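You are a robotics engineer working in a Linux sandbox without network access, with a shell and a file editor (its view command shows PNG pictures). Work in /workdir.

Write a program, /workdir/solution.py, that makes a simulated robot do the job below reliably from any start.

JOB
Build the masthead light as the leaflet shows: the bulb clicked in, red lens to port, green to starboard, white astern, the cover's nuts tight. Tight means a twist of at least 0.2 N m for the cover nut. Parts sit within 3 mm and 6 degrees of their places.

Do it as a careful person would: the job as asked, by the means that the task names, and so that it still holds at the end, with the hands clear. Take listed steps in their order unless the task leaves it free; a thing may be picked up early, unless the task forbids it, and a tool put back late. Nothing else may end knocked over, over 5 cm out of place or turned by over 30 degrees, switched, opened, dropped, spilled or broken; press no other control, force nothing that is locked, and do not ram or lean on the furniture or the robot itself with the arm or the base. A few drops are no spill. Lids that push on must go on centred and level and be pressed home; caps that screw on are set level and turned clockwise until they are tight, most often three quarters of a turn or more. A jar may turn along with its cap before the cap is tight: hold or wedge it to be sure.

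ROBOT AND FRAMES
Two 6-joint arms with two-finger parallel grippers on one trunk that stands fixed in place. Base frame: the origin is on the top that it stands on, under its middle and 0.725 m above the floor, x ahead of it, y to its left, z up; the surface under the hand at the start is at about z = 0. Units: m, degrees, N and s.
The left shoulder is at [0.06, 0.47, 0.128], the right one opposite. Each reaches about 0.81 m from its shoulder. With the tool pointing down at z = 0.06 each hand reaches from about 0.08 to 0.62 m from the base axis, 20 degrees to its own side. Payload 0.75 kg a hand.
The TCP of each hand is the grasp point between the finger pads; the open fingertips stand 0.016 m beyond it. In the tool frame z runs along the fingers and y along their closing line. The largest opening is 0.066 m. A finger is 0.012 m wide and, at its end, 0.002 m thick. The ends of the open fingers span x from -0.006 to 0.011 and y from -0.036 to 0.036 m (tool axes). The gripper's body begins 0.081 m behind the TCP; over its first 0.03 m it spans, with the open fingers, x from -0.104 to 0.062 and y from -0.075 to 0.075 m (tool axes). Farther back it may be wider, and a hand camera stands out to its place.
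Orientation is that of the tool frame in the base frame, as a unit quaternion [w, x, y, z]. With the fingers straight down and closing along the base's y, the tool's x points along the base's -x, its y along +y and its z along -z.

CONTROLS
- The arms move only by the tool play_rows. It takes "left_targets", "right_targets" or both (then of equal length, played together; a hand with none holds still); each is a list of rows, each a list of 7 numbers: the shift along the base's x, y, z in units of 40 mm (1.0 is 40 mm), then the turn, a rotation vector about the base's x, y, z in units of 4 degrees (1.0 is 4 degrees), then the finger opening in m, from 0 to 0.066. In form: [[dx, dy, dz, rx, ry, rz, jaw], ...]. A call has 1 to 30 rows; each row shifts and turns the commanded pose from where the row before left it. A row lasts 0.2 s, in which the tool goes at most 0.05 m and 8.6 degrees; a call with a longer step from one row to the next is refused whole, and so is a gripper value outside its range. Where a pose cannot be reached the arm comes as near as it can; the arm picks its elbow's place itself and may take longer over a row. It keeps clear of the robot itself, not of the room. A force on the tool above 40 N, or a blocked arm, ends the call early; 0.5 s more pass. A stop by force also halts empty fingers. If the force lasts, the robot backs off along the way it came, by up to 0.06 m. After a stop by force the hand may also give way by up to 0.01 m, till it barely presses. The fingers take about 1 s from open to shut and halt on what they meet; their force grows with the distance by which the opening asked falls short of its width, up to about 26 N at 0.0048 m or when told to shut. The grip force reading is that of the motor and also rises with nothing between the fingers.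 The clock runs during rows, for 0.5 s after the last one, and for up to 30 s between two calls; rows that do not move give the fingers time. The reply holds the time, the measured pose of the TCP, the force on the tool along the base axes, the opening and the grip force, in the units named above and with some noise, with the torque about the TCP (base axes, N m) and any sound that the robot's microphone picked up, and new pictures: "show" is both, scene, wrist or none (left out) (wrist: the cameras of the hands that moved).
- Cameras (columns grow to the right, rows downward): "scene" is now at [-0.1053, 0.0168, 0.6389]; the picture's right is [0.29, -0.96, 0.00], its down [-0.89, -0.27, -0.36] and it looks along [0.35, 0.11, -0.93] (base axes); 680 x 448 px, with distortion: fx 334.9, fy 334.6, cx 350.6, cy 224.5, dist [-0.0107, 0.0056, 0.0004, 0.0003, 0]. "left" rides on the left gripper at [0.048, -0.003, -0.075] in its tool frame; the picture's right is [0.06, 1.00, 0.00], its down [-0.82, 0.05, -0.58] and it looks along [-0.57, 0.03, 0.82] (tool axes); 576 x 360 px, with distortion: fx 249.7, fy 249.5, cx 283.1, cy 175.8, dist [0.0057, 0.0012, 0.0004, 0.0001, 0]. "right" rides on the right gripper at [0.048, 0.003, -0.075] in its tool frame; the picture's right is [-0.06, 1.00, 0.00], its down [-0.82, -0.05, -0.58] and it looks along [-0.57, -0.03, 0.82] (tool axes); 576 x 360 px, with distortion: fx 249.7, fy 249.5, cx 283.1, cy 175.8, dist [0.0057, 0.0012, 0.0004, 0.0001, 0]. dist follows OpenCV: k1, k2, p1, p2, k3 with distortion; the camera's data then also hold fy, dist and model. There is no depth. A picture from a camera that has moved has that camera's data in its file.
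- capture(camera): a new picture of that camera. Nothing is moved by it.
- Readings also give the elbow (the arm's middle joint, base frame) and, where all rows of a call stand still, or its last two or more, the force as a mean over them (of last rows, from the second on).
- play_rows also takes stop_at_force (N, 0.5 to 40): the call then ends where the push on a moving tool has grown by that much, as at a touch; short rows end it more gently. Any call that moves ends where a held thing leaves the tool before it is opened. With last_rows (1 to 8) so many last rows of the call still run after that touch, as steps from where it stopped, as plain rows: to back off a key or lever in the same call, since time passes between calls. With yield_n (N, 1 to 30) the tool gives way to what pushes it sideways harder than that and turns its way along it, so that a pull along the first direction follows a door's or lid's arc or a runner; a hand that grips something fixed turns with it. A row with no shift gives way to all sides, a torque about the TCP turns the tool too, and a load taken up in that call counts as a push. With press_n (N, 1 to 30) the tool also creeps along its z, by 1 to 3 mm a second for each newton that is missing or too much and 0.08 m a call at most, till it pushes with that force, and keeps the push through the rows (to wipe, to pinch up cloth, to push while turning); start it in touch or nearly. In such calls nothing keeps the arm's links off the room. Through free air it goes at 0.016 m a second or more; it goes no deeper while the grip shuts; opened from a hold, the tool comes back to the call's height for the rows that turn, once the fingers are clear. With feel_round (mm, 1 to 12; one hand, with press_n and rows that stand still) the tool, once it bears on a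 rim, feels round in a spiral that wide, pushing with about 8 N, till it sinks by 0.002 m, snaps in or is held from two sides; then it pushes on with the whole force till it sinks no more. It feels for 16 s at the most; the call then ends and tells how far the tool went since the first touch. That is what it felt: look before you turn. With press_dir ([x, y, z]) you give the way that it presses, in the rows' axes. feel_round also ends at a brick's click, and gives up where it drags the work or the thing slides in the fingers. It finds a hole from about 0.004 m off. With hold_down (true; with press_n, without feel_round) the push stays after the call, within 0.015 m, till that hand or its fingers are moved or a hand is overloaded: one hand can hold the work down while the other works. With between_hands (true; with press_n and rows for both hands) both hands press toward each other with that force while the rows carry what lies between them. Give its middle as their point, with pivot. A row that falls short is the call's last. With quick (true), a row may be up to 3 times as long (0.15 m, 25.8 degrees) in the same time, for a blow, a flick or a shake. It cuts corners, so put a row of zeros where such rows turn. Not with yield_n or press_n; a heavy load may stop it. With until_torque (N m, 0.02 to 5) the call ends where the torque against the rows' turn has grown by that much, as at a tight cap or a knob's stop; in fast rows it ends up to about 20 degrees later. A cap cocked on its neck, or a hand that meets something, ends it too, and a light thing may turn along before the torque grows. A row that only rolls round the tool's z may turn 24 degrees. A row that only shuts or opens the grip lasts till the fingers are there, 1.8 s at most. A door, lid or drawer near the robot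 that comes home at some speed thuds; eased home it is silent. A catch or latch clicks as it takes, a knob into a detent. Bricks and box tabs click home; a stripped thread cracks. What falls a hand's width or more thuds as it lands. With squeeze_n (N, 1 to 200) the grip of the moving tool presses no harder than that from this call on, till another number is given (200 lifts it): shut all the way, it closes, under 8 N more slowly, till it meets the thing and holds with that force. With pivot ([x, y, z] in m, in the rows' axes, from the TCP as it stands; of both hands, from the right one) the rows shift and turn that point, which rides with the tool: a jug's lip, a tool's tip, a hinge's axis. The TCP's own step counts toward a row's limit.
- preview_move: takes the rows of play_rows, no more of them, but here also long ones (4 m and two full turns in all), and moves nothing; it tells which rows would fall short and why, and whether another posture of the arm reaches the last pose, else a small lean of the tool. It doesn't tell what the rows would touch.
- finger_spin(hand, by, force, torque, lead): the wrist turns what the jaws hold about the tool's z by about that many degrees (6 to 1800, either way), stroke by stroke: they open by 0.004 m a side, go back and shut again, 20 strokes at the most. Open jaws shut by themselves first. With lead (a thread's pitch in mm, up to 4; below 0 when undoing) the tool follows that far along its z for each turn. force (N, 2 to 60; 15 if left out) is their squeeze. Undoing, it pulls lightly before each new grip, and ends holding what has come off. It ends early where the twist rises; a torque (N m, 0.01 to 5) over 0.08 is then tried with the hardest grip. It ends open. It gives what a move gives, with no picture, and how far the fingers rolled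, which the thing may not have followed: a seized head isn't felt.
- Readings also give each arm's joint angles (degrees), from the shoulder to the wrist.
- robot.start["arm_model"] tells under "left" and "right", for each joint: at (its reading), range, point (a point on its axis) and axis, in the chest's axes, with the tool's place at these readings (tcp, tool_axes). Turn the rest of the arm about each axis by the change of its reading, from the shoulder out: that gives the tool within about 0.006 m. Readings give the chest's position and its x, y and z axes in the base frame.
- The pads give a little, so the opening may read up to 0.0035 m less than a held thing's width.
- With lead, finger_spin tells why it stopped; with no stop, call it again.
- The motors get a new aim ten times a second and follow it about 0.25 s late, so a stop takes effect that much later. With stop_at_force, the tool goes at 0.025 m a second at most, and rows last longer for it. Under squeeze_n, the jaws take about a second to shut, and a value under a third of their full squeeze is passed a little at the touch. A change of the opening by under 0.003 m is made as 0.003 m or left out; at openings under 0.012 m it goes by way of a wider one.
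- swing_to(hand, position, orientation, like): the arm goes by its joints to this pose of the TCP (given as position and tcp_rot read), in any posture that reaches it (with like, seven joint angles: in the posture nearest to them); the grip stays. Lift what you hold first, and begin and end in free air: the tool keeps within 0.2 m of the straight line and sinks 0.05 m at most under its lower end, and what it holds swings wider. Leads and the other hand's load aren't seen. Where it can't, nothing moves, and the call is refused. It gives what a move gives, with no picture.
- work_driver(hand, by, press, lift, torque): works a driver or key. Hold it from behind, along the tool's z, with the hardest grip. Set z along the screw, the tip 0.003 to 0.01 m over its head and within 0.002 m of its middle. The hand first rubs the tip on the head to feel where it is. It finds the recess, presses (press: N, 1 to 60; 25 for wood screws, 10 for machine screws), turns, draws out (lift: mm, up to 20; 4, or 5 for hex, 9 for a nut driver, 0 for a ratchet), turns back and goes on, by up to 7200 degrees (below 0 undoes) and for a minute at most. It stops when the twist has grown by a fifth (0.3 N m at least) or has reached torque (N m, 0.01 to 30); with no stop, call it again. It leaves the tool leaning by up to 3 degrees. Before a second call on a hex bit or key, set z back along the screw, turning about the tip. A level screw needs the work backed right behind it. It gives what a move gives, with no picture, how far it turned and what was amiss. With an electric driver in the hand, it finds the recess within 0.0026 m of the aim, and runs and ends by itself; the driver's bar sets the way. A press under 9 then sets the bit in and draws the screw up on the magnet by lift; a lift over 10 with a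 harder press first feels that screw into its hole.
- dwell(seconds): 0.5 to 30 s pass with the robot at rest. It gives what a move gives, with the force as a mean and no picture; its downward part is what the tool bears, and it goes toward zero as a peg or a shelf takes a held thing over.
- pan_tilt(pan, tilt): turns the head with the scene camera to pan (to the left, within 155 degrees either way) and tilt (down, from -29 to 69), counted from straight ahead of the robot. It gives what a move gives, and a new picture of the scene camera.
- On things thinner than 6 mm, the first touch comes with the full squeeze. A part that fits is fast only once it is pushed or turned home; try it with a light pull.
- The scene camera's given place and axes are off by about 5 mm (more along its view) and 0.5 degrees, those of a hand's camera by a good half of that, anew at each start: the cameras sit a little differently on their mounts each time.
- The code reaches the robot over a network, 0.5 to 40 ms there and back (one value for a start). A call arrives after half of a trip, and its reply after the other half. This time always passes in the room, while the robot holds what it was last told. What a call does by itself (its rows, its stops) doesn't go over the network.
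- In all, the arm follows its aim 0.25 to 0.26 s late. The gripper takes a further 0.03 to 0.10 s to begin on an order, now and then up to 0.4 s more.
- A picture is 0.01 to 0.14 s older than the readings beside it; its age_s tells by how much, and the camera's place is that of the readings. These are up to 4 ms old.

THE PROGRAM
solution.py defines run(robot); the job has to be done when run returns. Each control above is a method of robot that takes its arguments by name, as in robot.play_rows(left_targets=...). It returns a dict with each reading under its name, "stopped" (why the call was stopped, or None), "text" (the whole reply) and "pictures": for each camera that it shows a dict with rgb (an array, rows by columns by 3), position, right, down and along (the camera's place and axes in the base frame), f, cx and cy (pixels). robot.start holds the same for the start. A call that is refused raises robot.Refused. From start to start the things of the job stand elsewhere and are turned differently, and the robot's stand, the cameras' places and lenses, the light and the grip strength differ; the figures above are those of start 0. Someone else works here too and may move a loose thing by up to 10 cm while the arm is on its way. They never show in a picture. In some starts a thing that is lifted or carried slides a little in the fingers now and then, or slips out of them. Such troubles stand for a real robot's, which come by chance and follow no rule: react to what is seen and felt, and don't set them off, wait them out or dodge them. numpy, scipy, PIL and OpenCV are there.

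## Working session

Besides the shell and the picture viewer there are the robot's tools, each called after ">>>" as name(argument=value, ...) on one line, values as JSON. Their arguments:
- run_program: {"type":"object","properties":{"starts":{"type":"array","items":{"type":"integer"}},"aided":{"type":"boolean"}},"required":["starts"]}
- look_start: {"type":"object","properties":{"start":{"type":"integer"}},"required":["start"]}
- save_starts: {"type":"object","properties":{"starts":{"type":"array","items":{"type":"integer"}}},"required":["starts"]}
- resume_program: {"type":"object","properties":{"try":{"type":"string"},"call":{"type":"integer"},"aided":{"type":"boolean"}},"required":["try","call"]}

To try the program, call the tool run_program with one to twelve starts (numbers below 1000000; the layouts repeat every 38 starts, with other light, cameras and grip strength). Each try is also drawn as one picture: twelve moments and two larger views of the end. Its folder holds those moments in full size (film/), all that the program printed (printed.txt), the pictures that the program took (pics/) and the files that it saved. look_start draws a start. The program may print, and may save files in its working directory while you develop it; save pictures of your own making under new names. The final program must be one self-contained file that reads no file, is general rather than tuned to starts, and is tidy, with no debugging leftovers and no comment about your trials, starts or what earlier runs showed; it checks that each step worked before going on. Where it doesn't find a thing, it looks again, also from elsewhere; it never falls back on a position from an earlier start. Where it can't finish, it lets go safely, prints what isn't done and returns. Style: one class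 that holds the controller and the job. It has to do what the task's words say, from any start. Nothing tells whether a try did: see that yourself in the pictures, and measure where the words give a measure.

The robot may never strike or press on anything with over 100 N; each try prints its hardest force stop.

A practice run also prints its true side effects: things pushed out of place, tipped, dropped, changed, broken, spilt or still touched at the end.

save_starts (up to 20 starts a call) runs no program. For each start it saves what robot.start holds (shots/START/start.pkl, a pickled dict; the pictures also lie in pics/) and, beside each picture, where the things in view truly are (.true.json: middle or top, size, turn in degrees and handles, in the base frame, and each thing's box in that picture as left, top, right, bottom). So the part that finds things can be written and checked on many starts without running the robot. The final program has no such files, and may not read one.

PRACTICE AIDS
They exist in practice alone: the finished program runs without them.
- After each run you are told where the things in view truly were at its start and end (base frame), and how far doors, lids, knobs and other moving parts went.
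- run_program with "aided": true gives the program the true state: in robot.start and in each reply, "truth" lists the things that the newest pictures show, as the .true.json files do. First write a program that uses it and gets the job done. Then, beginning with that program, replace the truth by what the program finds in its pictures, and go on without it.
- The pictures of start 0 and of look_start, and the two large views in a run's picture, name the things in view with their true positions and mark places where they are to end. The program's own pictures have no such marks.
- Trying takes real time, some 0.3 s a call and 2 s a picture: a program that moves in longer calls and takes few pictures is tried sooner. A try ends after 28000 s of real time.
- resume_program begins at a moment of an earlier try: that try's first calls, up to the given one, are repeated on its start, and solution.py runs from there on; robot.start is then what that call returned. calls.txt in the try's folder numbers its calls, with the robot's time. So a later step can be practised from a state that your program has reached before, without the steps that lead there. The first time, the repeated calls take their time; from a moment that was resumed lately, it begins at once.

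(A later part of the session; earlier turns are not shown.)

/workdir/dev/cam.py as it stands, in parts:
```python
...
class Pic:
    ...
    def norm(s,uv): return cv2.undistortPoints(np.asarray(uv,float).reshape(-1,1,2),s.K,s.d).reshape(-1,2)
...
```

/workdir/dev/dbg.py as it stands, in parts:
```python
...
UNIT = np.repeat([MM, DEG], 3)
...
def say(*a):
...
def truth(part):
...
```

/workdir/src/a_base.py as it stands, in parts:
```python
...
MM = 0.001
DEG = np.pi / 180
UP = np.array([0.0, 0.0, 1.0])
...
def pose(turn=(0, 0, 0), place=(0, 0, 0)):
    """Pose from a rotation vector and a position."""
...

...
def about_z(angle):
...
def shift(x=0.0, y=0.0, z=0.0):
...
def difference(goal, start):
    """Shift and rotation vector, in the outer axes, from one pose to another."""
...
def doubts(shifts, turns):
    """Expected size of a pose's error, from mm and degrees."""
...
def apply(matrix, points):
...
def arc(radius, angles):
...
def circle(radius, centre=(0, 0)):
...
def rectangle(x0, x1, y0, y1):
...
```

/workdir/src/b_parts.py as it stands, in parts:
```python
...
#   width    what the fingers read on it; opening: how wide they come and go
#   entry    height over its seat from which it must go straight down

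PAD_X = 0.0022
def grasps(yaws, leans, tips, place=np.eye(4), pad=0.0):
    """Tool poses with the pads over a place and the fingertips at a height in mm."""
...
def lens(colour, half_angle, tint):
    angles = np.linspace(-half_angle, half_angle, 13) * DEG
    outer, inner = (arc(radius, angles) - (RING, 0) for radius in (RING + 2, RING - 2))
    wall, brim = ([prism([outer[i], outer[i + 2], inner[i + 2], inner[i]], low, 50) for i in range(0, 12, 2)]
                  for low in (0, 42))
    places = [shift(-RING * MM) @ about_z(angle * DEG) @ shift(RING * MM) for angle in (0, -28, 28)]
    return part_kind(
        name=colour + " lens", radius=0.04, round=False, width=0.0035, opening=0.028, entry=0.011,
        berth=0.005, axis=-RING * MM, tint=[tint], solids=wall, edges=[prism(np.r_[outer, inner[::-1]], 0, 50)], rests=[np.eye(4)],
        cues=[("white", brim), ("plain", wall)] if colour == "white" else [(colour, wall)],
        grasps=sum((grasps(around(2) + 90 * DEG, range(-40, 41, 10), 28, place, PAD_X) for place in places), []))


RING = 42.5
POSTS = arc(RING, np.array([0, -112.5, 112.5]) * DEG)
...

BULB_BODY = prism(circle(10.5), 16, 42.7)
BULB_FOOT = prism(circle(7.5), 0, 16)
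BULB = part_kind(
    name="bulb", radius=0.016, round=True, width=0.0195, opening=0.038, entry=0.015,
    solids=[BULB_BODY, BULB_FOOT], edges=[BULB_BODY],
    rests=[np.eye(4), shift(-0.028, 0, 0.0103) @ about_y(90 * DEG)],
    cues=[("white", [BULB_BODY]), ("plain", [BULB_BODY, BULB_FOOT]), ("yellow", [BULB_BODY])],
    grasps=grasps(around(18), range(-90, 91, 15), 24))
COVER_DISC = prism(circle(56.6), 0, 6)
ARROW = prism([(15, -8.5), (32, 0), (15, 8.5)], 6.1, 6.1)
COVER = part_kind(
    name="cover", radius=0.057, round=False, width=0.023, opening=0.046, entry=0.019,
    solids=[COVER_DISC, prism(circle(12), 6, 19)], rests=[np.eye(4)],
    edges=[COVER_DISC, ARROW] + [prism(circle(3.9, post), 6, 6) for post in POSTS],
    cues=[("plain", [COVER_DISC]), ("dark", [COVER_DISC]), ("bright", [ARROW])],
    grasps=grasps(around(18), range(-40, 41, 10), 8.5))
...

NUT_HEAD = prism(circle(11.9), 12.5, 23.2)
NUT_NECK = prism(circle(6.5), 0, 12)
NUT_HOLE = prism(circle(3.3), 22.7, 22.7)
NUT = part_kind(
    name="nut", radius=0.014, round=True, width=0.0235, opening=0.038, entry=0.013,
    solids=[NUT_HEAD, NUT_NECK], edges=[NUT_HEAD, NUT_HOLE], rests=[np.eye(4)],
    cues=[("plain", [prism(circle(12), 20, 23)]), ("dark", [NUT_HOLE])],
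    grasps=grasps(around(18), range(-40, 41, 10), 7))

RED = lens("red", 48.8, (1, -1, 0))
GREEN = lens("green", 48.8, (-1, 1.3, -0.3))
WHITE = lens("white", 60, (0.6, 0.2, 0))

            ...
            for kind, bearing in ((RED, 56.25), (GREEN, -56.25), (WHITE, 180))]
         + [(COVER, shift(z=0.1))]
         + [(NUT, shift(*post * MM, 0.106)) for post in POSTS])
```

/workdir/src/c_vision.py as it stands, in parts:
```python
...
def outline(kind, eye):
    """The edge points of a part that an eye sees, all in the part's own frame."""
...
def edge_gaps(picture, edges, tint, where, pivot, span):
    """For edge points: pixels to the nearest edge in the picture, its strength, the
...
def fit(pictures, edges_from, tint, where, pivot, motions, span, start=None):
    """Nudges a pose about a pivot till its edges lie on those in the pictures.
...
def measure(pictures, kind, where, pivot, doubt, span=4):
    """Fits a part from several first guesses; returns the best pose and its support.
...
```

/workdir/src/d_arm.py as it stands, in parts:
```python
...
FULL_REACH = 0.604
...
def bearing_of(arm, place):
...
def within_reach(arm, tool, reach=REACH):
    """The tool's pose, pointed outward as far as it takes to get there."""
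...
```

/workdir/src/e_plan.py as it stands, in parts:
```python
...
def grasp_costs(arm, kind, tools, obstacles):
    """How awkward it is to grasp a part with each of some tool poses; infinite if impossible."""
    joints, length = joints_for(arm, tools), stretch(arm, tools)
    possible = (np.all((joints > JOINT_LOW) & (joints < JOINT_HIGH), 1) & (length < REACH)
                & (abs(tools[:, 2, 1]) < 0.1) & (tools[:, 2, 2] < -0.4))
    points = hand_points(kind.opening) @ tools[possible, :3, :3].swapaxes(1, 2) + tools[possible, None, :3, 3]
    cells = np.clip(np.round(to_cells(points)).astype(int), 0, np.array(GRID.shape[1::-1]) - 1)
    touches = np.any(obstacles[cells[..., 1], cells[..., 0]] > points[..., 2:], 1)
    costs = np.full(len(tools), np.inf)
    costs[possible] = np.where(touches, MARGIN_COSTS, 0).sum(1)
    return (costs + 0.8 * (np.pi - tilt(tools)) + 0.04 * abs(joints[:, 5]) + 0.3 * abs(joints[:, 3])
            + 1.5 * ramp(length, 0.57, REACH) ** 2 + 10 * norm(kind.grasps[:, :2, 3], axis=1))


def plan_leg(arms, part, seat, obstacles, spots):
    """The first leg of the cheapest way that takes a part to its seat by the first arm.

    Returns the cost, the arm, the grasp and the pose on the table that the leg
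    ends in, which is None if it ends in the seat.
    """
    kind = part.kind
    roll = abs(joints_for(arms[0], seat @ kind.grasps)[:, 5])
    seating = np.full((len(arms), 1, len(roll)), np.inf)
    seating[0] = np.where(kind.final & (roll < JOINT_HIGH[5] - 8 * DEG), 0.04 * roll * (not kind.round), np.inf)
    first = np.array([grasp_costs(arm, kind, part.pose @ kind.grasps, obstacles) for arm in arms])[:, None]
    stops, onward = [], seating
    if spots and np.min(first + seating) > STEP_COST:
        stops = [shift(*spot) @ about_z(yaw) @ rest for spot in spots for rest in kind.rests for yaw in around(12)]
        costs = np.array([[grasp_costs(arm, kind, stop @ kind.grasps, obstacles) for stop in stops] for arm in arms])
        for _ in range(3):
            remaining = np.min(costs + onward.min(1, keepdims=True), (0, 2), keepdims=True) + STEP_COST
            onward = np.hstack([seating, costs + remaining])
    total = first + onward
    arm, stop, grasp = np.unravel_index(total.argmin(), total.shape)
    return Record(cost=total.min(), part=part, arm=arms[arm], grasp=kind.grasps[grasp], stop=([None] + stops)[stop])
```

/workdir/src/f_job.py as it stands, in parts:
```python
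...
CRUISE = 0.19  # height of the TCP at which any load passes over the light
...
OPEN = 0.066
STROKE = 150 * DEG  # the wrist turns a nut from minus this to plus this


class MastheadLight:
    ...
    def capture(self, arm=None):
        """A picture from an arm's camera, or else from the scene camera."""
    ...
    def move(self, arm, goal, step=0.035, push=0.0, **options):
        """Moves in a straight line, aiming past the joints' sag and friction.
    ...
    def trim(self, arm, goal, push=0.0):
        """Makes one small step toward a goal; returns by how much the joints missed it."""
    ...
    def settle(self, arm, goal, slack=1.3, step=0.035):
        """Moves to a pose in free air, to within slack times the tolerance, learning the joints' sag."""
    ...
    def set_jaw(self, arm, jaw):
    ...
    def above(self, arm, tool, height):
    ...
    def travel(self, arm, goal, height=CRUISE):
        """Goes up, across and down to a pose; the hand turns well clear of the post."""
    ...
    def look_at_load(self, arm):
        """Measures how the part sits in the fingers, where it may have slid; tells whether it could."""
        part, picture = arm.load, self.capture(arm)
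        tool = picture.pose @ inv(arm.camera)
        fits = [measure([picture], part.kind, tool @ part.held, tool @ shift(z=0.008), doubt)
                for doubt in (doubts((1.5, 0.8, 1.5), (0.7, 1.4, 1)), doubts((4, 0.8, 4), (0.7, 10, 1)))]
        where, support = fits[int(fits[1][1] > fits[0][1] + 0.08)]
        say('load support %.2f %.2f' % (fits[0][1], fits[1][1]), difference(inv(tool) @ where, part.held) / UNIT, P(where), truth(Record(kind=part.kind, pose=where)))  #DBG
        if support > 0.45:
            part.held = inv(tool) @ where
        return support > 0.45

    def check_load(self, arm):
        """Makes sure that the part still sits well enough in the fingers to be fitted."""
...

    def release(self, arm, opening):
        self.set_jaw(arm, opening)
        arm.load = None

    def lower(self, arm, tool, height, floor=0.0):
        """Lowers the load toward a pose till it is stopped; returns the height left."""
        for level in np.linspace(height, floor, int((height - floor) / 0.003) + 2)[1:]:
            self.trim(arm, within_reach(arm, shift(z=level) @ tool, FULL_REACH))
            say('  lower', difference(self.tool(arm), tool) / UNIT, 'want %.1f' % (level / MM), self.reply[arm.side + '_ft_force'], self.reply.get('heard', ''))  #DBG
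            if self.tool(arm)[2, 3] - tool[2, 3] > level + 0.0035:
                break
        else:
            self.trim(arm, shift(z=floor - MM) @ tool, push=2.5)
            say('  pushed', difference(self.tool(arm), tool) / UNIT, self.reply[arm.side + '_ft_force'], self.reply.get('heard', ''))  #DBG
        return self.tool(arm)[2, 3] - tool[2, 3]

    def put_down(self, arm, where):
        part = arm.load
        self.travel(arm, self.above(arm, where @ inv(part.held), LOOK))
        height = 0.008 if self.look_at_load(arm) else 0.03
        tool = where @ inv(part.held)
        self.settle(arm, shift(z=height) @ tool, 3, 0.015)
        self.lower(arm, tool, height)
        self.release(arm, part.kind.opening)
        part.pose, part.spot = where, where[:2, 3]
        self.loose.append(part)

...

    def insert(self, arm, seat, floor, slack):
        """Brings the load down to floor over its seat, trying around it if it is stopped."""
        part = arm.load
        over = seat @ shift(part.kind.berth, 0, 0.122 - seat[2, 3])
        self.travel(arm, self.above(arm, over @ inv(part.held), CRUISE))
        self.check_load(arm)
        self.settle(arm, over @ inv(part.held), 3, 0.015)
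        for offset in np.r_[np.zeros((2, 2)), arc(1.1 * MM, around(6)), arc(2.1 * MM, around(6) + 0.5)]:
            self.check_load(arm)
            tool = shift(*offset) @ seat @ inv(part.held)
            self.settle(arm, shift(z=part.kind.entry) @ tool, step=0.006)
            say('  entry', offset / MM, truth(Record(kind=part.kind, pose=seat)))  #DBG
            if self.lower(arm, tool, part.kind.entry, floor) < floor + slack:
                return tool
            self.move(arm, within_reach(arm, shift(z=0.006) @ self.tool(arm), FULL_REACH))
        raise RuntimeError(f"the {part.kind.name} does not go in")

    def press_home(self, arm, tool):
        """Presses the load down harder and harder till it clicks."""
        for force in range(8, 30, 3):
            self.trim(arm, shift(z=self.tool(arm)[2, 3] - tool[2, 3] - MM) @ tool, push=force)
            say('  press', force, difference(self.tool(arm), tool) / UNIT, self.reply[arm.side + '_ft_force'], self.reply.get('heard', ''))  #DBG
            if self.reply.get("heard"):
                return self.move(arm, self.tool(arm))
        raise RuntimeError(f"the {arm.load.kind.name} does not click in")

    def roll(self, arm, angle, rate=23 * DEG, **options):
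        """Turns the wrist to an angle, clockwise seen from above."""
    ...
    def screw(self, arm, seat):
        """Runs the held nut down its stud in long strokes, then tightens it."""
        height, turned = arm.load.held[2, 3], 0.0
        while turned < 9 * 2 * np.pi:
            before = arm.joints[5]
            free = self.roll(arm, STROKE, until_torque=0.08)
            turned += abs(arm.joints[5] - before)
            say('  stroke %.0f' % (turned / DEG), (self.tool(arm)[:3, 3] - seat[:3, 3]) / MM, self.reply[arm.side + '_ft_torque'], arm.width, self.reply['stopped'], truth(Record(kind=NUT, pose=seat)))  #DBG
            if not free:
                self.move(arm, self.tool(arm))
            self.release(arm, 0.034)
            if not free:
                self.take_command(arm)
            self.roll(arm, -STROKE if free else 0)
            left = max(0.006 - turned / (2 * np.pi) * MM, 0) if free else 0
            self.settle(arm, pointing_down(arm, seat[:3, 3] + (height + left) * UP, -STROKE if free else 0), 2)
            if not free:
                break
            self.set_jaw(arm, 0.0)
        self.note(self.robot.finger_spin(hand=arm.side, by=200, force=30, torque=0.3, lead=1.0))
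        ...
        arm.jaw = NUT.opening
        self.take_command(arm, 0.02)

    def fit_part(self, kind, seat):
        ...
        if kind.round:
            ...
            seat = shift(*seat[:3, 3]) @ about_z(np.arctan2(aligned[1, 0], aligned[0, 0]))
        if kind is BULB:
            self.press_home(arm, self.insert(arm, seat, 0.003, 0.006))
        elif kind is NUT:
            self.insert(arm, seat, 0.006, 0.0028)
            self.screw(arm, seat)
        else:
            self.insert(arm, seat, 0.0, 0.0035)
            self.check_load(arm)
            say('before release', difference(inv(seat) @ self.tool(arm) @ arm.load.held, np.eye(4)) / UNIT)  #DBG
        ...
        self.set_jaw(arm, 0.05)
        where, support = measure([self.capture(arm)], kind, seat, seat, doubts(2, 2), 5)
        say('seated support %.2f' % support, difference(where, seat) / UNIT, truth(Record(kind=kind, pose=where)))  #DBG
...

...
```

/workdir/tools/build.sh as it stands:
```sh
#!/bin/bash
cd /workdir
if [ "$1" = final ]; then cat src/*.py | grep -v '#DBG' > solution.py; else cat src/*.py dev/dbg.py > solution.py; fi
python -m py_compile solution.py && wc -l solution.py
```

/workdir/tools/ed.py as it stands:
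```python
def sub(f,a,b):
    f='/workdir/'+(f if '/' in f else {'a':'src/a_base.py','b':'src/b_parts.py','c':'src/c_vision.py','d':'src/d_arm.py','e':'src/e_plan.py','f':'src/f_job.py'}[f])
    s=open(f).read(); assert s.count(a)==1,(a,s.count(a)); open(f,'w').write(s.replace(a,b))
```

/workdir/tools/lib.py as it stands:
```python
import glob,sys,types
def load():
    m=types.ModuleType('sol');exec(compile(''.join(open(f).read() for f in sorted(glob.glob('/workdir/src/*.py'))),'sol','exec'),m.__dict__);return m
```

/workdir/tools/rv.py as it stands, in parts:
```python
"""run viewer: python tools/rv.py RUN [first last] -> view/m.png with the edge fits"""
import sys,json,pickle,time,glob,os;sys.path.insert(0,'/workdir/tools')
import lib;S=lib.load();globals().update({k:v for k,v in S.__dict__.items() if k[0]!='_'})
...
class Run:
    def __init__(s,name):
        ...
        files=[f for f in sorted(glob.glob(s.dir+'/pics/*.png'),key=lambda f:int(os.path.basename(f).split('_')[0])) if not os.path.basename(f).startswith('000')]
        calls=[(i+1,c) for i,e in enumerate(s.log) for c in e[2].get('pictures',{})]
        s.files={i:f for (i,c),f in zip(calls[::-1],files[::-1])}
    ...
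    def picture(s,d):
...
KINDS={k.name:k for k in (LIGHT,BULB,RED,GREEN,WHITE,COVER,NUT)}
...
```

View /workdir/view/m.png

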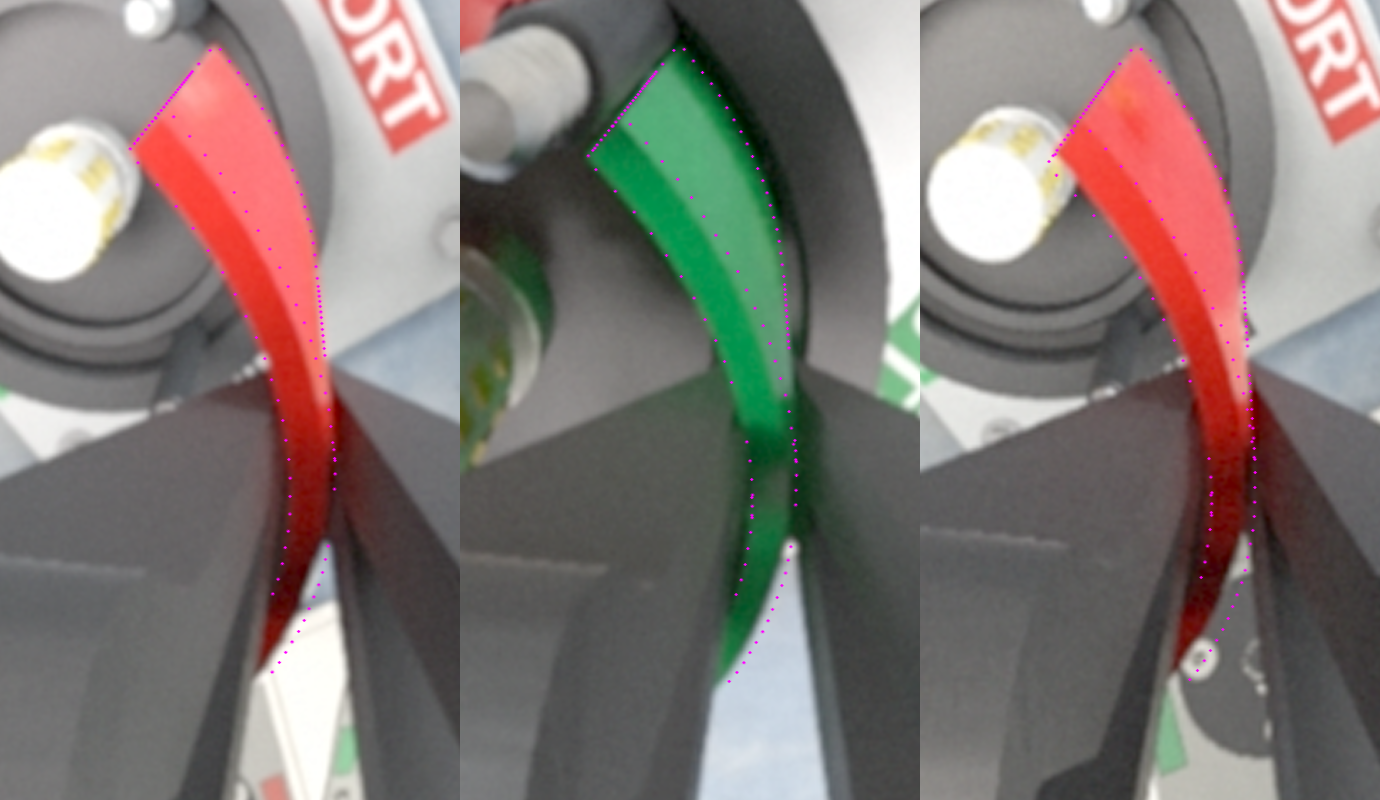

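```bash
cd /workdir && python - <<'E'
import sys;sys.path.insert(0,'tools')
from ed import sub
sub('a','''def prism(outline, low, high):
    """Lower and upper rim of an upright solid; outline anticlockwise, in mm."""
    return np.array([[(x, y, z) for x, y in outline] for z in (low, high)]) * MM
''','''def rim(outline, height):
    """Corners of a level outline that is given anticlockwise and in mm."""
    return np.array([(x, y, height) for x, y in outline]) * MM


def prism(outline, low, high):
    return np.array([rim(outline, low), rim(outline, high)])
''')
sub('c','''    edges = []
    for low, high in kind.edges:
        ahead = np.roll(low, -1, 0) - low
        facing = np.sum(np.cross(ahead, UP) * (eye - low), 1) > 0
        edges.append(np.stack([high, high + ahead], 1)[facing | (eye[2] > high[0, 2])])
        if high[0, 2] > low[0, 2]:
            edges.append(np.stack([low, low + ahead], 1)[facing | (eye[2] < low[0, 2])])
            edges.append(np.stack([low, high], 1)[facing != np.roll(facing, 1)])
''','''    edges = [np.stack([corners, np.roll(corners, -1, 0)], 1) for corners in kind.rims]
    for low, high in kind.walls:
        facing = np.sum(np.cross(np.roll(low, -1, 0) - low, UP) * (eye - low), 1) > 0
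        edges.append(np.stack([low, high], 1)[facing != np.roll(facing, 1)])
''')
sub('b','#   edges    solids whose edges are fitted to close pictures','#   rims     level edges and, with walls, upright ones, which are fitted to close pictures')
sub('b','''solids=wall, edges=[prism(np.r_[outer, inner[::-1]], 0, 50)], rests''','''solids=wall, rims=whole, walls=[whole], rests''')
sub('b','''    places = [shift(-RING''','''    whole = prism(np.r_[outer, inner[::-1]], 0, 50)
    places = [shift(-RING''')
sub('b','edges=[prism(rectangle(-84.5, 84.5, -84.5, 84.5), 4.8, 4.8), prism(circle(12.3), 62, 62)],','rims=[rim(rectangle(-84.5, 84.5, -84.5, 84.5), 4.8), rim(circle(12.3), 62)], walls=[],')
sub('b','edges=[BULB_BODY],','rims=[BULB_BODY[0], rim(circle(9.6), 44)], walls=[BULB_BODY],')
sub('b','edges=[COVER_DISC, ARROW] + [prism(circle(3.9, post), 6, 6) for post in POSTS],','rims=[*COVER_DISC, ARROW[1]] + [rim(circle(3.9, post), 6) for post in POSTS], walls=[],')
sub('b','edges=[NUT_HEAD, NUT_HOLE],','rims=[*NUT_HEAD, NUT_HOLE[1]], walls=[NUT_HEAD],')
E
cat > tools/geom2.py <<'E'
import sys;sys.path.insert(0,'/workdir/tools')
from rv import *
name=sys.argv[1]
def lensk(k,p):
    ro,ri,half,h,lo=p;an=np.linspace(-half,half,13)*DEG;o,i=(arc(r,an)-(RING,0) for r in(ro,ri))
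    w=prism(np.r_[o,i[::-1]],lo,h)
    return Record(**{**vars(k),'rims':w,'walls':[w],'solids':[prism([o[j],o[j+2],i[j+2],i[j]],lo,h) for j in range(0,12,2)]})
def bulbk(k,p):
    rf,zf,r,zl=p;b=prism(circle(r),zl,42)
    return Record(**{**vars(k),'rims':[b[0],rim(circle(rf),zf)],'walls':[b],'solids':[b,BULB_FOOT]})
def nutk(k,p):
    rf,zf,r,zl,rh,zh=p;b=prism(circle(r),zl,21.5)
    return Record(**{**vars(k),'rims':[b[0],rim(circle(rf),zf),rim(circle(rh),zh)],'walls':[b],'solids':[b,NUT_NECK]})
make,p={'bulb':(bulbk,[9.6,44,10.4,16]),'nut':(nutk,[11.7,23,12,12.5,3.3,22.7]),'white':(lensk,[44,41,60,50,0]),'re':(lensk,[44,41,48.8,50,0])}[name]
items=[]
for nm in sys.argv[2:]:
    r=Run(nm);prev=None
    for f in r.fits:
        table=f['pivot'][2,2]>0 and abs(f['pivot'][2,3])<1e-6;hand=f['pivot'][2,2]<0
        if name in f['kind'] and prev is not None and hand and prev['pivot'][2,2]>0 and f['result'][1]>.5:
            items+=[(prev,r.picture(prev['pictures'][0]),prev['result'][0]),(f,r.picture(f['pictures'][0]),f['where'])]
        prev=f
print(len(items))
def go(p,first=False):
    out=[]
    for n,(f,P,T) in enumerate(items):
        k=make(KINDS[f['kind']],p)
        if first: T=measure([P],k,T,T,doubts((2,2,0),0))[0];items[n]=f,P,T
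        E=outline(k,apply(inv(T),P.pose[:3,3]))
        T2,s,_=fit([P],lambda e:E,k.tint,T,T,np.diag(doubts((1,1,.01),(.01,.01,2*(not k.round)))),2.5)
        g,st,l,_=edge_gaps(P,E,k.tint,T2,T2,2)
        out.append((s,np.sum(l*st*np.exp(-.5*(g/.7)**2))/l.sum()))
    return np.array(out)
p=np.array(p,float);best=go(p,True)[:,1].mean()
for d in(.8,.4,.2,.1):
    for rep in range(2):
        for i in range(len(p)):
            for s in(-d,d):
                q=p.copy();q[i]+=s;v=go(q)[:,1].mean()
                if v>best:best,p=v,q;break
    print(d,p,best)
o=go(p);print(o[::2,0],o[1::2,0])
E
R="013_start0 013_start1 013_start2 018_start1 018_start3 018_start4 018_start5"
(for k in bulb re; do OMP_NUM_THREADS=1 python tools/geom2.py $k $R; done > /tmp/a.txt 2>&1 &  for k in nut white; do OMP_NUM_THREADS=1 python tools/geom2.py $k $R; done >/tmp/b.txt 2>&1; wait); cat /tmp/a.txt /tmp/b.txt
```

```text
14
0.8 [ 9.6 44.8 10.4 16.8] 0.6755688998874284
0.4 [ 9.6 44.4 10.8 17.2] 0.7246278659181505
0.2 [ 9.6 44.2 10.8 17. ] 0.7262706921650317
0.1 [ 9.6 44.1 10.9 17.1] 0.7624417919161475
[0.78 0.86 0.68 0.8  0.85 0.88 0.87] [0.82 0.85 0.88 0.87 0.88 0.82 0.98]
28
0.8 [44.8 41.  48.  50.   0.8] 0.6253480703265788
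0.4 [44.8 41.  48.4 49.6  0. ] 0.6338519410438662
0.2 [44.8 40.8 48.6 49.2  0. ] 0.6404663132774331
0.1 [44.8 40.8 48.6 49.2  0. ] 0.6404663132774331
[0.77 0.76 0.65 0.69 0.67 0.85 0.78 0.74 0.75 0.74 0.8  0.81 0.65 0.71] [0.7  0.63 0.66 0.65 0.48 0.68 0.64 0.71 0.61 0.67 0.58 0.69 0.75 0.79]
32
0.8 [11.7 23.8 12.  13.3  3.3 22.7] 0.6779077161295215
0.4 [11.7 23.8 12.  13.7  3.3 23.1] 0.6904936373535768
0.2 [11.7 24.  12.  13.9  3.5 23.3] 0.7040282254219461
0.1 [11.7 24.  12.1 14.1  3.5 23.3] 0.7088233226881486
[0.78 0.75 0.87 0.73 0.87 0.88 0.88 0.71 0.76 0.75 0.84 0.85 0.86 0.85 0.93 0.88] [0.85 0.69 0.88 0.62 0.84 0.85 0.85 0.76 0.75 0.74 0.88 0.89 0.9  0.9  0.92 0.92]
8
0.8 [44.8 41.  60.  50.  -0.8] 0.625300208580658
0.4 [44.8 41.  60.  49.6 -0.8] 0.6280341103221307
0.2 [45.  41.  59.8 49.2 -0.8] 0.6390009147158211
0.1 [45.  41.  59.9 49.2 -0.9] 0.6421657974599
[0.71 0.8  0.73 0.8 ] [0.67 0.56 0.7  0.7 ]
```

```bash
cd /workdir && sed '/^def go/,$d' tools/geom2.py > /tmp/g3.py && cat >> /tmp/g3.py <<'E'
for R,t in [(42.5,4),(42.5,3.5),(42.5,3),(42.5,2.6),(41.5,3),(43.5,3),(40.5,3)]:
    half=np.degrees(np.arcsin(np.sin(np.radians(p[2]))*44.5/(R+t/2)))
    o=[];ims=[]
    for n,(f,P,T) in enumerate(items):
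        k=make(KINDS[f['kind']],[R+t/2,R-t/2,half,50,0]);k.rims=k.rims+((RING-R)*MM,0,0);k.walls=[k.rims];k.solids=[s+((RING-R)*MM,0,0) for s in k.solids]
        E=outline(k,apply(inv(T),P.pose[:3,3]));S.outline=lambda a,b:E
        T2,s=measure([P],k,T,f['pivot'],doubts((1.5,.8,1.5),(.7,1.4,1)) if n%2 else doubts((1,1,0),0))
        o.append([s,*difference(inv(f['pivot'])@T2,inv(f['pivot'])@T)/UNIT])
    o=np.array(o);print(R,t,'%.1f'%half,'table %.3f hand %.3f'%(o[::2,0].mean(),o[1::2,0].mean()),o[1::2,1:].mean(0),o[1::2,1:].std(0))
E
R="013_start0 013_start1 013_start2 018_start1 018_start3 018_start4 018_start5"
(OMP_NUM_THREADS=1 python /tmp/g3.py re $R > /tmp/a.txt 2>&1 & OMP_NUM_THREADS=1 python /tmp/g3.py white $R >/tmp/b.txt 2>&1; wait); cat /tmp/a.txt /tmp/b.txt; grep -h -A6 '"red lens"' shots/0/pics/000_scene.true.json | head -5; python -c "
import json
for s in (0,1,2):print([(t['name'],t['size']) for t in json.load(open(f'/workdir/shots/{s}/pics/000_scene.true.json'))['things'] if 'lens' in t['name'] or 'led' in t['name']])" | cut -c1-400
```

```text
28
42.5 4 48.8 table 0.720 hand 0.733 [-0.57  0.12  1.46  0.12  0.02  0.46] [1.05 0.8  1.27 0.42 0.55 1.68]
42.5 3.5 49.2 table 0.740 hand 0.813 [-0.58  0.24  2.34 -0.18  0.45  0.32] [1.07 0.86 0.64 0.52 0.57 1.7 ]
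42.5 3 49.5 table 0.690 hand 0.795 [-0.61  0.19  1.09 -0.31  0.47  0.69] [1.06 0.88 0.68 0.65 0.71 2.29]
42.5 2.6 49.9 table 0.619 hand 0.690 [-0.6   0.19  0.64 -0.47  0.63  0.96] [1.09 1.   0.58 0.78 0.72 2.45]
41.5 3 51.1 table 0.664 hand 0.795 [-0.79  0.19  0.49 -0.34  0.39  0.87] [1.03 0.87 0.66 0.6  0.7  3.11]
43.5 3 48.1 table 0.676 hand 0.780 [-0.39  0.21  1.59 -0.33  0.52  0.43] [1.07 0.94 0.81 0.73 0.72 1.52]
40.5 3 52.9 table 0.649 hand 0.795 [-1.09  0.17  0.03 -0.31  0.38  1.16] [1.02 0.83 0.66 0.56 0.69 4.18]
8
42.5 4 60.0 table 0.758 hand 0.708 [ 0.12 -0.28  0.68  0.21 -0.1  -0.33] [0.69 0.22 0.62 0.18 0.64 0.29]
42.5 3.5 60.6 table 0.686 hand 0.818 [-0.02 -0.38  0.93  0.34  0.01 -0.58] [0.58 0.29 0.64 0.51 0.63 0.31]
42.5 3 61.1 table 0.581 hand 0.790 [-0.34 -0.45 -0.87  0.36 -0.01 -1.45] [0.49 0.43 0.66 0.66 0.65 0.93]
42.5 2.6 61.6 table 0.536 hand 0.638 [-0.31 -0.63 -1.71  0.58  0.26 -1.35] [0.53 0.64 0.53 0.83 0.65 1.11]
41.5 3 63.7 table 0.605 hand 0.803 [-1.06 -0.38 -1.42  0.27 -0.03 -2.44] [0.5  0.35 0.74 0.61 0.65 2.58]
43.5 3 58.9 table 0.554 hand 0.760 [ 0.27 -0.5  -0.29  0.45  0.01 -0.56] [0.49 0.51 0.6  0.72 0.66 0.63]
40.5 3 66.6 table 0.591 hand 0.803 [-1.97 -0.3  -2.14  0.21 -0.09 -3.51] [0.54 0.31 0.65 0.53 0.62 4.58]
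{"time_s": 0.0, "things": [{"name": "red lens", "centre": [0.094, 0.069, 0.025], "size": [0.018, 0.067, 0.05], "yaw": 27.0, "tilt": 0, "foot_top_z": [0.0, 0.05], "box": [341, 232, 376, 251]}, {"name": "green lens", "centre": [0.064, 0.22, 0.025], "size": [0.018, 0.067, 0.05], "yaw": 53.0, "tilt": 0, "foot_top_z": [0.0, 0.05], "box": [264, 222, 297, 250]}, {"name": "white lens", "centre": [0.244, 0.399, 0.025], "size": [0.024, 0.077, 0.05], "yaw": 102.0, "tilt": 0, "foot_top_z": [0.0, 0.05], "box": [224, 117, 246, 160]}, {"name": "light cover", "centre": [0.406, -0.097, 0.01], "size": [0.114, 0.114, 0.019], "yaw": -91.0, "tilt": 0, "foot_top_z": [0.0, 0.019], "box": [440, 119, 492, 162]}, {"name": "led bulb", "centre": [0.242, 0.307, 0.022], "size": [0.021, 0.021, 0.044], "yaw": 91.0, "tilt": 0, "foot_top_z": [0.0, 0.044], "box": [265, 140, 278, 158]}, {"name": "cover nut", "centre": [0.242, -0.129, 0.012], "size": [0.025, 0.025, 0.023], "yaw": -42.0, "tilt": 0, "foot_top_z": [0.0, 0.023], "box": [463, 197, 477, 210]}, {"name": "cover nut", "centre": [0.197, -0.256, 0.012], "size": [0.025, 0.025, 0.023], "yaw": -164.0, "tilt": 0, "foot_top_z": [0.0, 0.023], "box": [522, 233, 537, 246]}, {"name": "cover nut", "centre": [0.258, -0.065, 0.012], "size": [0.025, 0.025, 0.023], "yaw": 110.0, "tilt": 0, "foot_top_z": [0.0, 0.023], "box": [434, 182, 447, 194]}, {"name": "leaflet", "centre": [0.545, -0.62, 0.133], "size": [0.42, 0.193, 0.265], "yaw": -90.0, "tilt": 0, "foot_top_z": [0.0, 0.265], "box": [607, 24, 704, 181]}, {"name": "bulb block", "centre": [0.328, 0.42, 0.007], "size": [0.05, 0.05, 0.014], "yaw": -90.0, "tilt": 0, "foot_top_z": [0.0, 0.014], "box": [227, 100, 257, 125]}, {"name": "catch pot", "centre": [0.278, -0.58, 0.043], "size": [0.15, 0.15, 0.085], "yaw": -90.0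, "tilt": 0, "foot_top_z": [0.0, 0.085], "box": [654, 209, 704, 287]}, {"name": "liner cup", "centre": [0.198, -0.42, 0.033], "size": [0.056, 0.055, 0.066], "yaw": -90.0, "tilt": 0, "foot_top_z": [0.0, 0.066], "box": [598, 240, 652, 276]}, {"name": "leaflet", "centre": [0.495, 0.232, 0.133], "size": [0.42, 0.193, 0.265], "yaw": -90.0, "tilt": 0, "foot_top_z": [0.0, 0.265], "box": [241, -8, 452, 130]}, {"name": "pot lid", "centre": [0.363, -0.78, 0.017], "size": [0.148, 0.148, 0.033], "yaw": -90.0, "tilt": 0, "foot_top_z": [0.0, 0.033]}]}
[('red lens', [0.018, 0.067, 0.05]), ('green lens', [0.018, 0.067, 0.05]), ('white lens', [0.024, 0.077, 0.05]), ('led bulb', [0.021, 0.021, 0.044])]
[('red lens', [0.018, 0.067, 0.05]), ('green lens', [0.018, 0.067, 0.05]), ('white lens', [0.024, 0.077, 0.05]), ('led bulb', [0.021, 0.021, 0.044])]
[('red lens', [0.018, 0.067, 0.05]), ('green lens', [0.018, 0.067, 0.05]), ('white lens', [0.024, 0.077, 0.05]), ('led bulb', [0.021, 0.021, 0.044])]
```

```bash
cd /workdir && python - <<'E'
import sys;sys.path.insert(0,'tools')
from ed import sub
sub('b','(RING + 2, RING - 2)','(RING + 1.7, RING - 1.7)')
sub('b','"red", 48.8','"red", 49.3');sub('b','"green", 48.8','"green", 49.3');sub('b','"white", 60,','"white", 60.7,')
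sub('b','BULB_BODY = prism(circle(10.5), 16, 42.7)','BULB_BODY = prism(circle(10.7), 17, 43)')
sub('b','BULB_FOOT = prism(circle(7.5), 0, 16)','BULB_FOOT = prism(circle(7.5), 0, 17)')
sub('b','NUT_HEAD = prism(circle(11.9), 12.5, 23.2)','NUT_HEAD = prism(circle(12), 13.5, 22.5)')
sub('b','NUT_NECK = prism(circle(6.5), 0, 12)','NUT_NECK = prism(circle(6.5), 0, 13.5)')
sub('b','NUT_HOLE = prism(circle(3.3), 22.7, 22.7)','NUT_HOLE = prism(circle(3.4), 23, 23)')
sub('b','rims=[*NUT_HEAD, NUT_HOLE[1]]','rims=[NUT_HEAD[0], rim(circle(11.7), 23.6), NUT_HOLE[1]]')
sub('b','(COVER, shift(z=0.1))','(COVER, shift(z=0.101))');sub('b','MM, 0.106))','MM, 0.107))')
sub('b','opening=0.046, entry=0.019','opening=0.046, entry=0.0185');sub('b','opening=0.038, entry=0.013','opening=0.038, entry=0.0125')
sub('e',''' ** 2 + 10 * norm(kind.grasps[:, :2, 3], axis=1))''',''' ** 2)''')
sub('e','''    first = np.array([grasp_costs(arm, kind, part.pose @ kind.grasps, obstacles) for arm in arms])[:, None]
''','''
    def costs_at(poses):
        return (np.array([[grasp_costs(arm, kind, where @ kind.grasps, obstacles) for where in poses] for arm in arms])
                + 10 * norm(kind.grasps[:, :2, 3], axis=1))

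    first = costs_at([part.pose])
''')
sub('e','np.array([[grasp_costs(arm, kind, stop @ kind.grasps, obstacles) for stop in stops] for arm in arms])','costs_at(stops)')
sub('f','''        fits = [measure([picture], part.kind, tool @ part.held, tool @ shift(z=0.008), doubt)
                for doubt in (doubts((1.5, 0.8, 1.5), (0.7, 1.4, 1)), doubts((4, 0.8, 4), (0.7, 10, 1)))]
        where, support = fits[int(fits[1][1] > fits[0][1] + 0.08)]
        say('load support %.2f %.2f' % (fits[0][1], fits[1][1]),''','''        firm, slid = (measure([picture], part.kind, tool @ part.held, tool @ shift(z=0.008), doubt)
                      for doubt in (doubts((1.2, 0.8, 0), 0), doubts((4, 0.8, 4), (0.7, 8, 1))))
        where, support = slid if slid[1] > firm[1] + 0.15 else firm
        say('load support %.2f %.2f' % (firm[1], slid[1]),''')
s=open('src/f_job.py').read()
a=s.index('    def lower(');b=s.index('    def put_down')
s=s[:a]+'''    def lower(self, arm, tool, height):
        """Lowers the load from a height over a pose till it bears on something; returns the height left."""
        for level in np.arange(height - 0.003, -0.009, -0.003):
            self.trim(arm, within_reach(arm, shift(z=level) @ tool, FULL_REACH))
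            say('  lower', difference(self.tool(arm), tool) / UNIT, 'want %.1f' % (level / MM), self.reply[arm.side + '_ft_force'], self.reply.get('heard', ''))  #DBG
            height = self.tool(arm)[2, 3] - tool[2, 3]
            if height - level > (0.003 if self.reply[arm.side + "_ft_force"][2] > 8.5 else 0.007):
                break
        say('  bears', difference(self.tool(arm), tool)[:3] / MM, 'want %.1f' % (level / MM), self.reply[arm.side + '_ft_force'], truth(Record(kind=arm.load.kind, pose=tool)))  #DBG
        return height

'''+s[b:]
a=s.index('    def insert(');b=s.index('    def press_home')
s=s[:a]+'''    def is_caught(self, arm):
        """Rocks the load sideways; tells whether it is held from both sides."""
        middle, places = self.tool(arm), []
        across = about_z(bearing_of(arm, middle[:3, 3]))[:3, 1]
        for way in (0.004, -0.004, 0):
            self.move(arm, shift(*way * across) @ middle, 0.002, push=2)
            places.append(self.tool(arm)[:3, 3] @ across)
            say('  rock', difference(self.tool(arm), middle)[:3] / MM, self.reply[arm.side + '_ft_force'])  #DBG
        return places[0] - places[1] < 0.005

    def insert(self, arm, seat):
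        """Brings the load down into its seat; where it is stopped, it tries the next likeliest place."""
        part = arm.load
        over = seat @ shift(part.kind.berth, 0, 0.123 - seat[2, 3])
        self.travel(arm, self.above(arm, over @ inv(part.held), CRUISE))
        self.check_load(arm)
        self.settle(arm, over @ inv(part.held), 3, 0.015)
        chances = np.exp(-norm(SEARCH, axis=1) / (1.3 * MM))
        for _ in range(20):
            self.check_load(arm)
            tool = shift(*SEARCH[chances.argmax()]) @ seat @ inv(part.held)
            self.settle(arm, shift(z=part.kind.entry) @ tool, step=0.006)
            say('  entry', SEARCH[chances.argmax()] / MM, truth(Record(kind=part.kind, pose=seat)))  #DBG
            if self.lower(arm, tool, part.kind.entry) < part.kind.inside and (part.kind is not NUT or self.is_caught(arm)):
                return
            touched = difference(self.tool(arm) @ part.held, seat)[:2]
            chances *= 1 - 0.75 * np.exp(-(norm(SEARCH - touched, axis=1) / MM) ** 2)
            self.move(arm, within_reach(arm, shift(z=0.004) @ self.tool(arm), FULL_REACH))
        raise RuntimeError(f"the {part.kind.name} does not go in")

'''+s[b:]
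s=s.replace('def press_home(self, arm, tool):','def press_home(self, arm):').replace('self.trim(arm, shift(z=self.tool(arm)[2, 3] - tool[2, 3] - MM) @ tool, push=force)','self.move(arm, shift(z=-MM) @ self.tool(arm), push=force)').replace("say('  press', force, difference(self.tool(arm), tool) / UNIT,","say('  press', force, P(self.tool(arm) @ arm.load.held),")
s=s.replace('''        if kind is BULB:
            self.press_home(arm, self.insert(arm, seat, 0.003, 0.006))
        elif kind is NUT:
            self.insert(arm, seat, 0.006, 0.0028)
            self.screw(arm, seat)
        else:
            self.insert(arm, seat, 0.0, 0.0035)
''','''        self.insert(arm, seat)
        if kind is BULB:
            self.press_home(arm)
        elif kind is NUT:
            self.screw(arm, seat)
        else:
''')
s=s.replace('''    def release(self, arm, opening):
        self.set_jaw(arm, opening)
''','''    def release(self, arm, opening):
        """Takes any push off the hand and opens it."""
        self.move(arm, self.tool(arm))
        self.set_jaw(arm, opening)
''').replace('''            if not free:
                self.move(arm, self.tool(arm))
''','').replace("                return self.move(arm, self.tool(arm))\n","                return\n")
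s=s.replace("STROKE = 150 * DEG  # the wrist turns a nut from minus this to plus this\n","STROKE = 150 * DEG  # the wrist turns a nut from minus this to plus this\nSEARCH = np.array(list(product(range(-12, 13), repeat=2))) * 0.3 * MM  # where a seat may truly be\n")
s=s.replace("where, support = measure([self.capture(arm)], kind, seat, seat, doubts(2, 2), 5)","where, support = measure([self.capture(arm)], kind, seat, seat, doubts((2, 2, 0), 0))")
open('src/f_job.py','w').write(s)
sub('b','#   entry    height over its seat from which it must go straight down','#   entry    height over its seat from which it must go straight down\n#   inside   height over its seat under which it has surely found the way in')
sub('b','entry=0.011,','entry=0.011, inside=0.004,');sub('b','entry=0.015,','entry=0.015, inside=0.008,');sub('b','entry=0.0185,','entry=0.0185, inside=0.004,');sub('b','entry=0.0125,','entry=0.0125, inside=0.0085,')
E
tools/build.sh; python tools/t_plan.py 1
```

```text
1291 solution.py
1 7.3s |b 0.63 l0.2 |r 0.86 l0.0 |g 0.76 l0.1 |w 0.68 l0.1 |c 0.88 r2.1 |n 0.87 l0.0 |n 0.84 l0.0 |n 0.81 l0.0 1.1s
```

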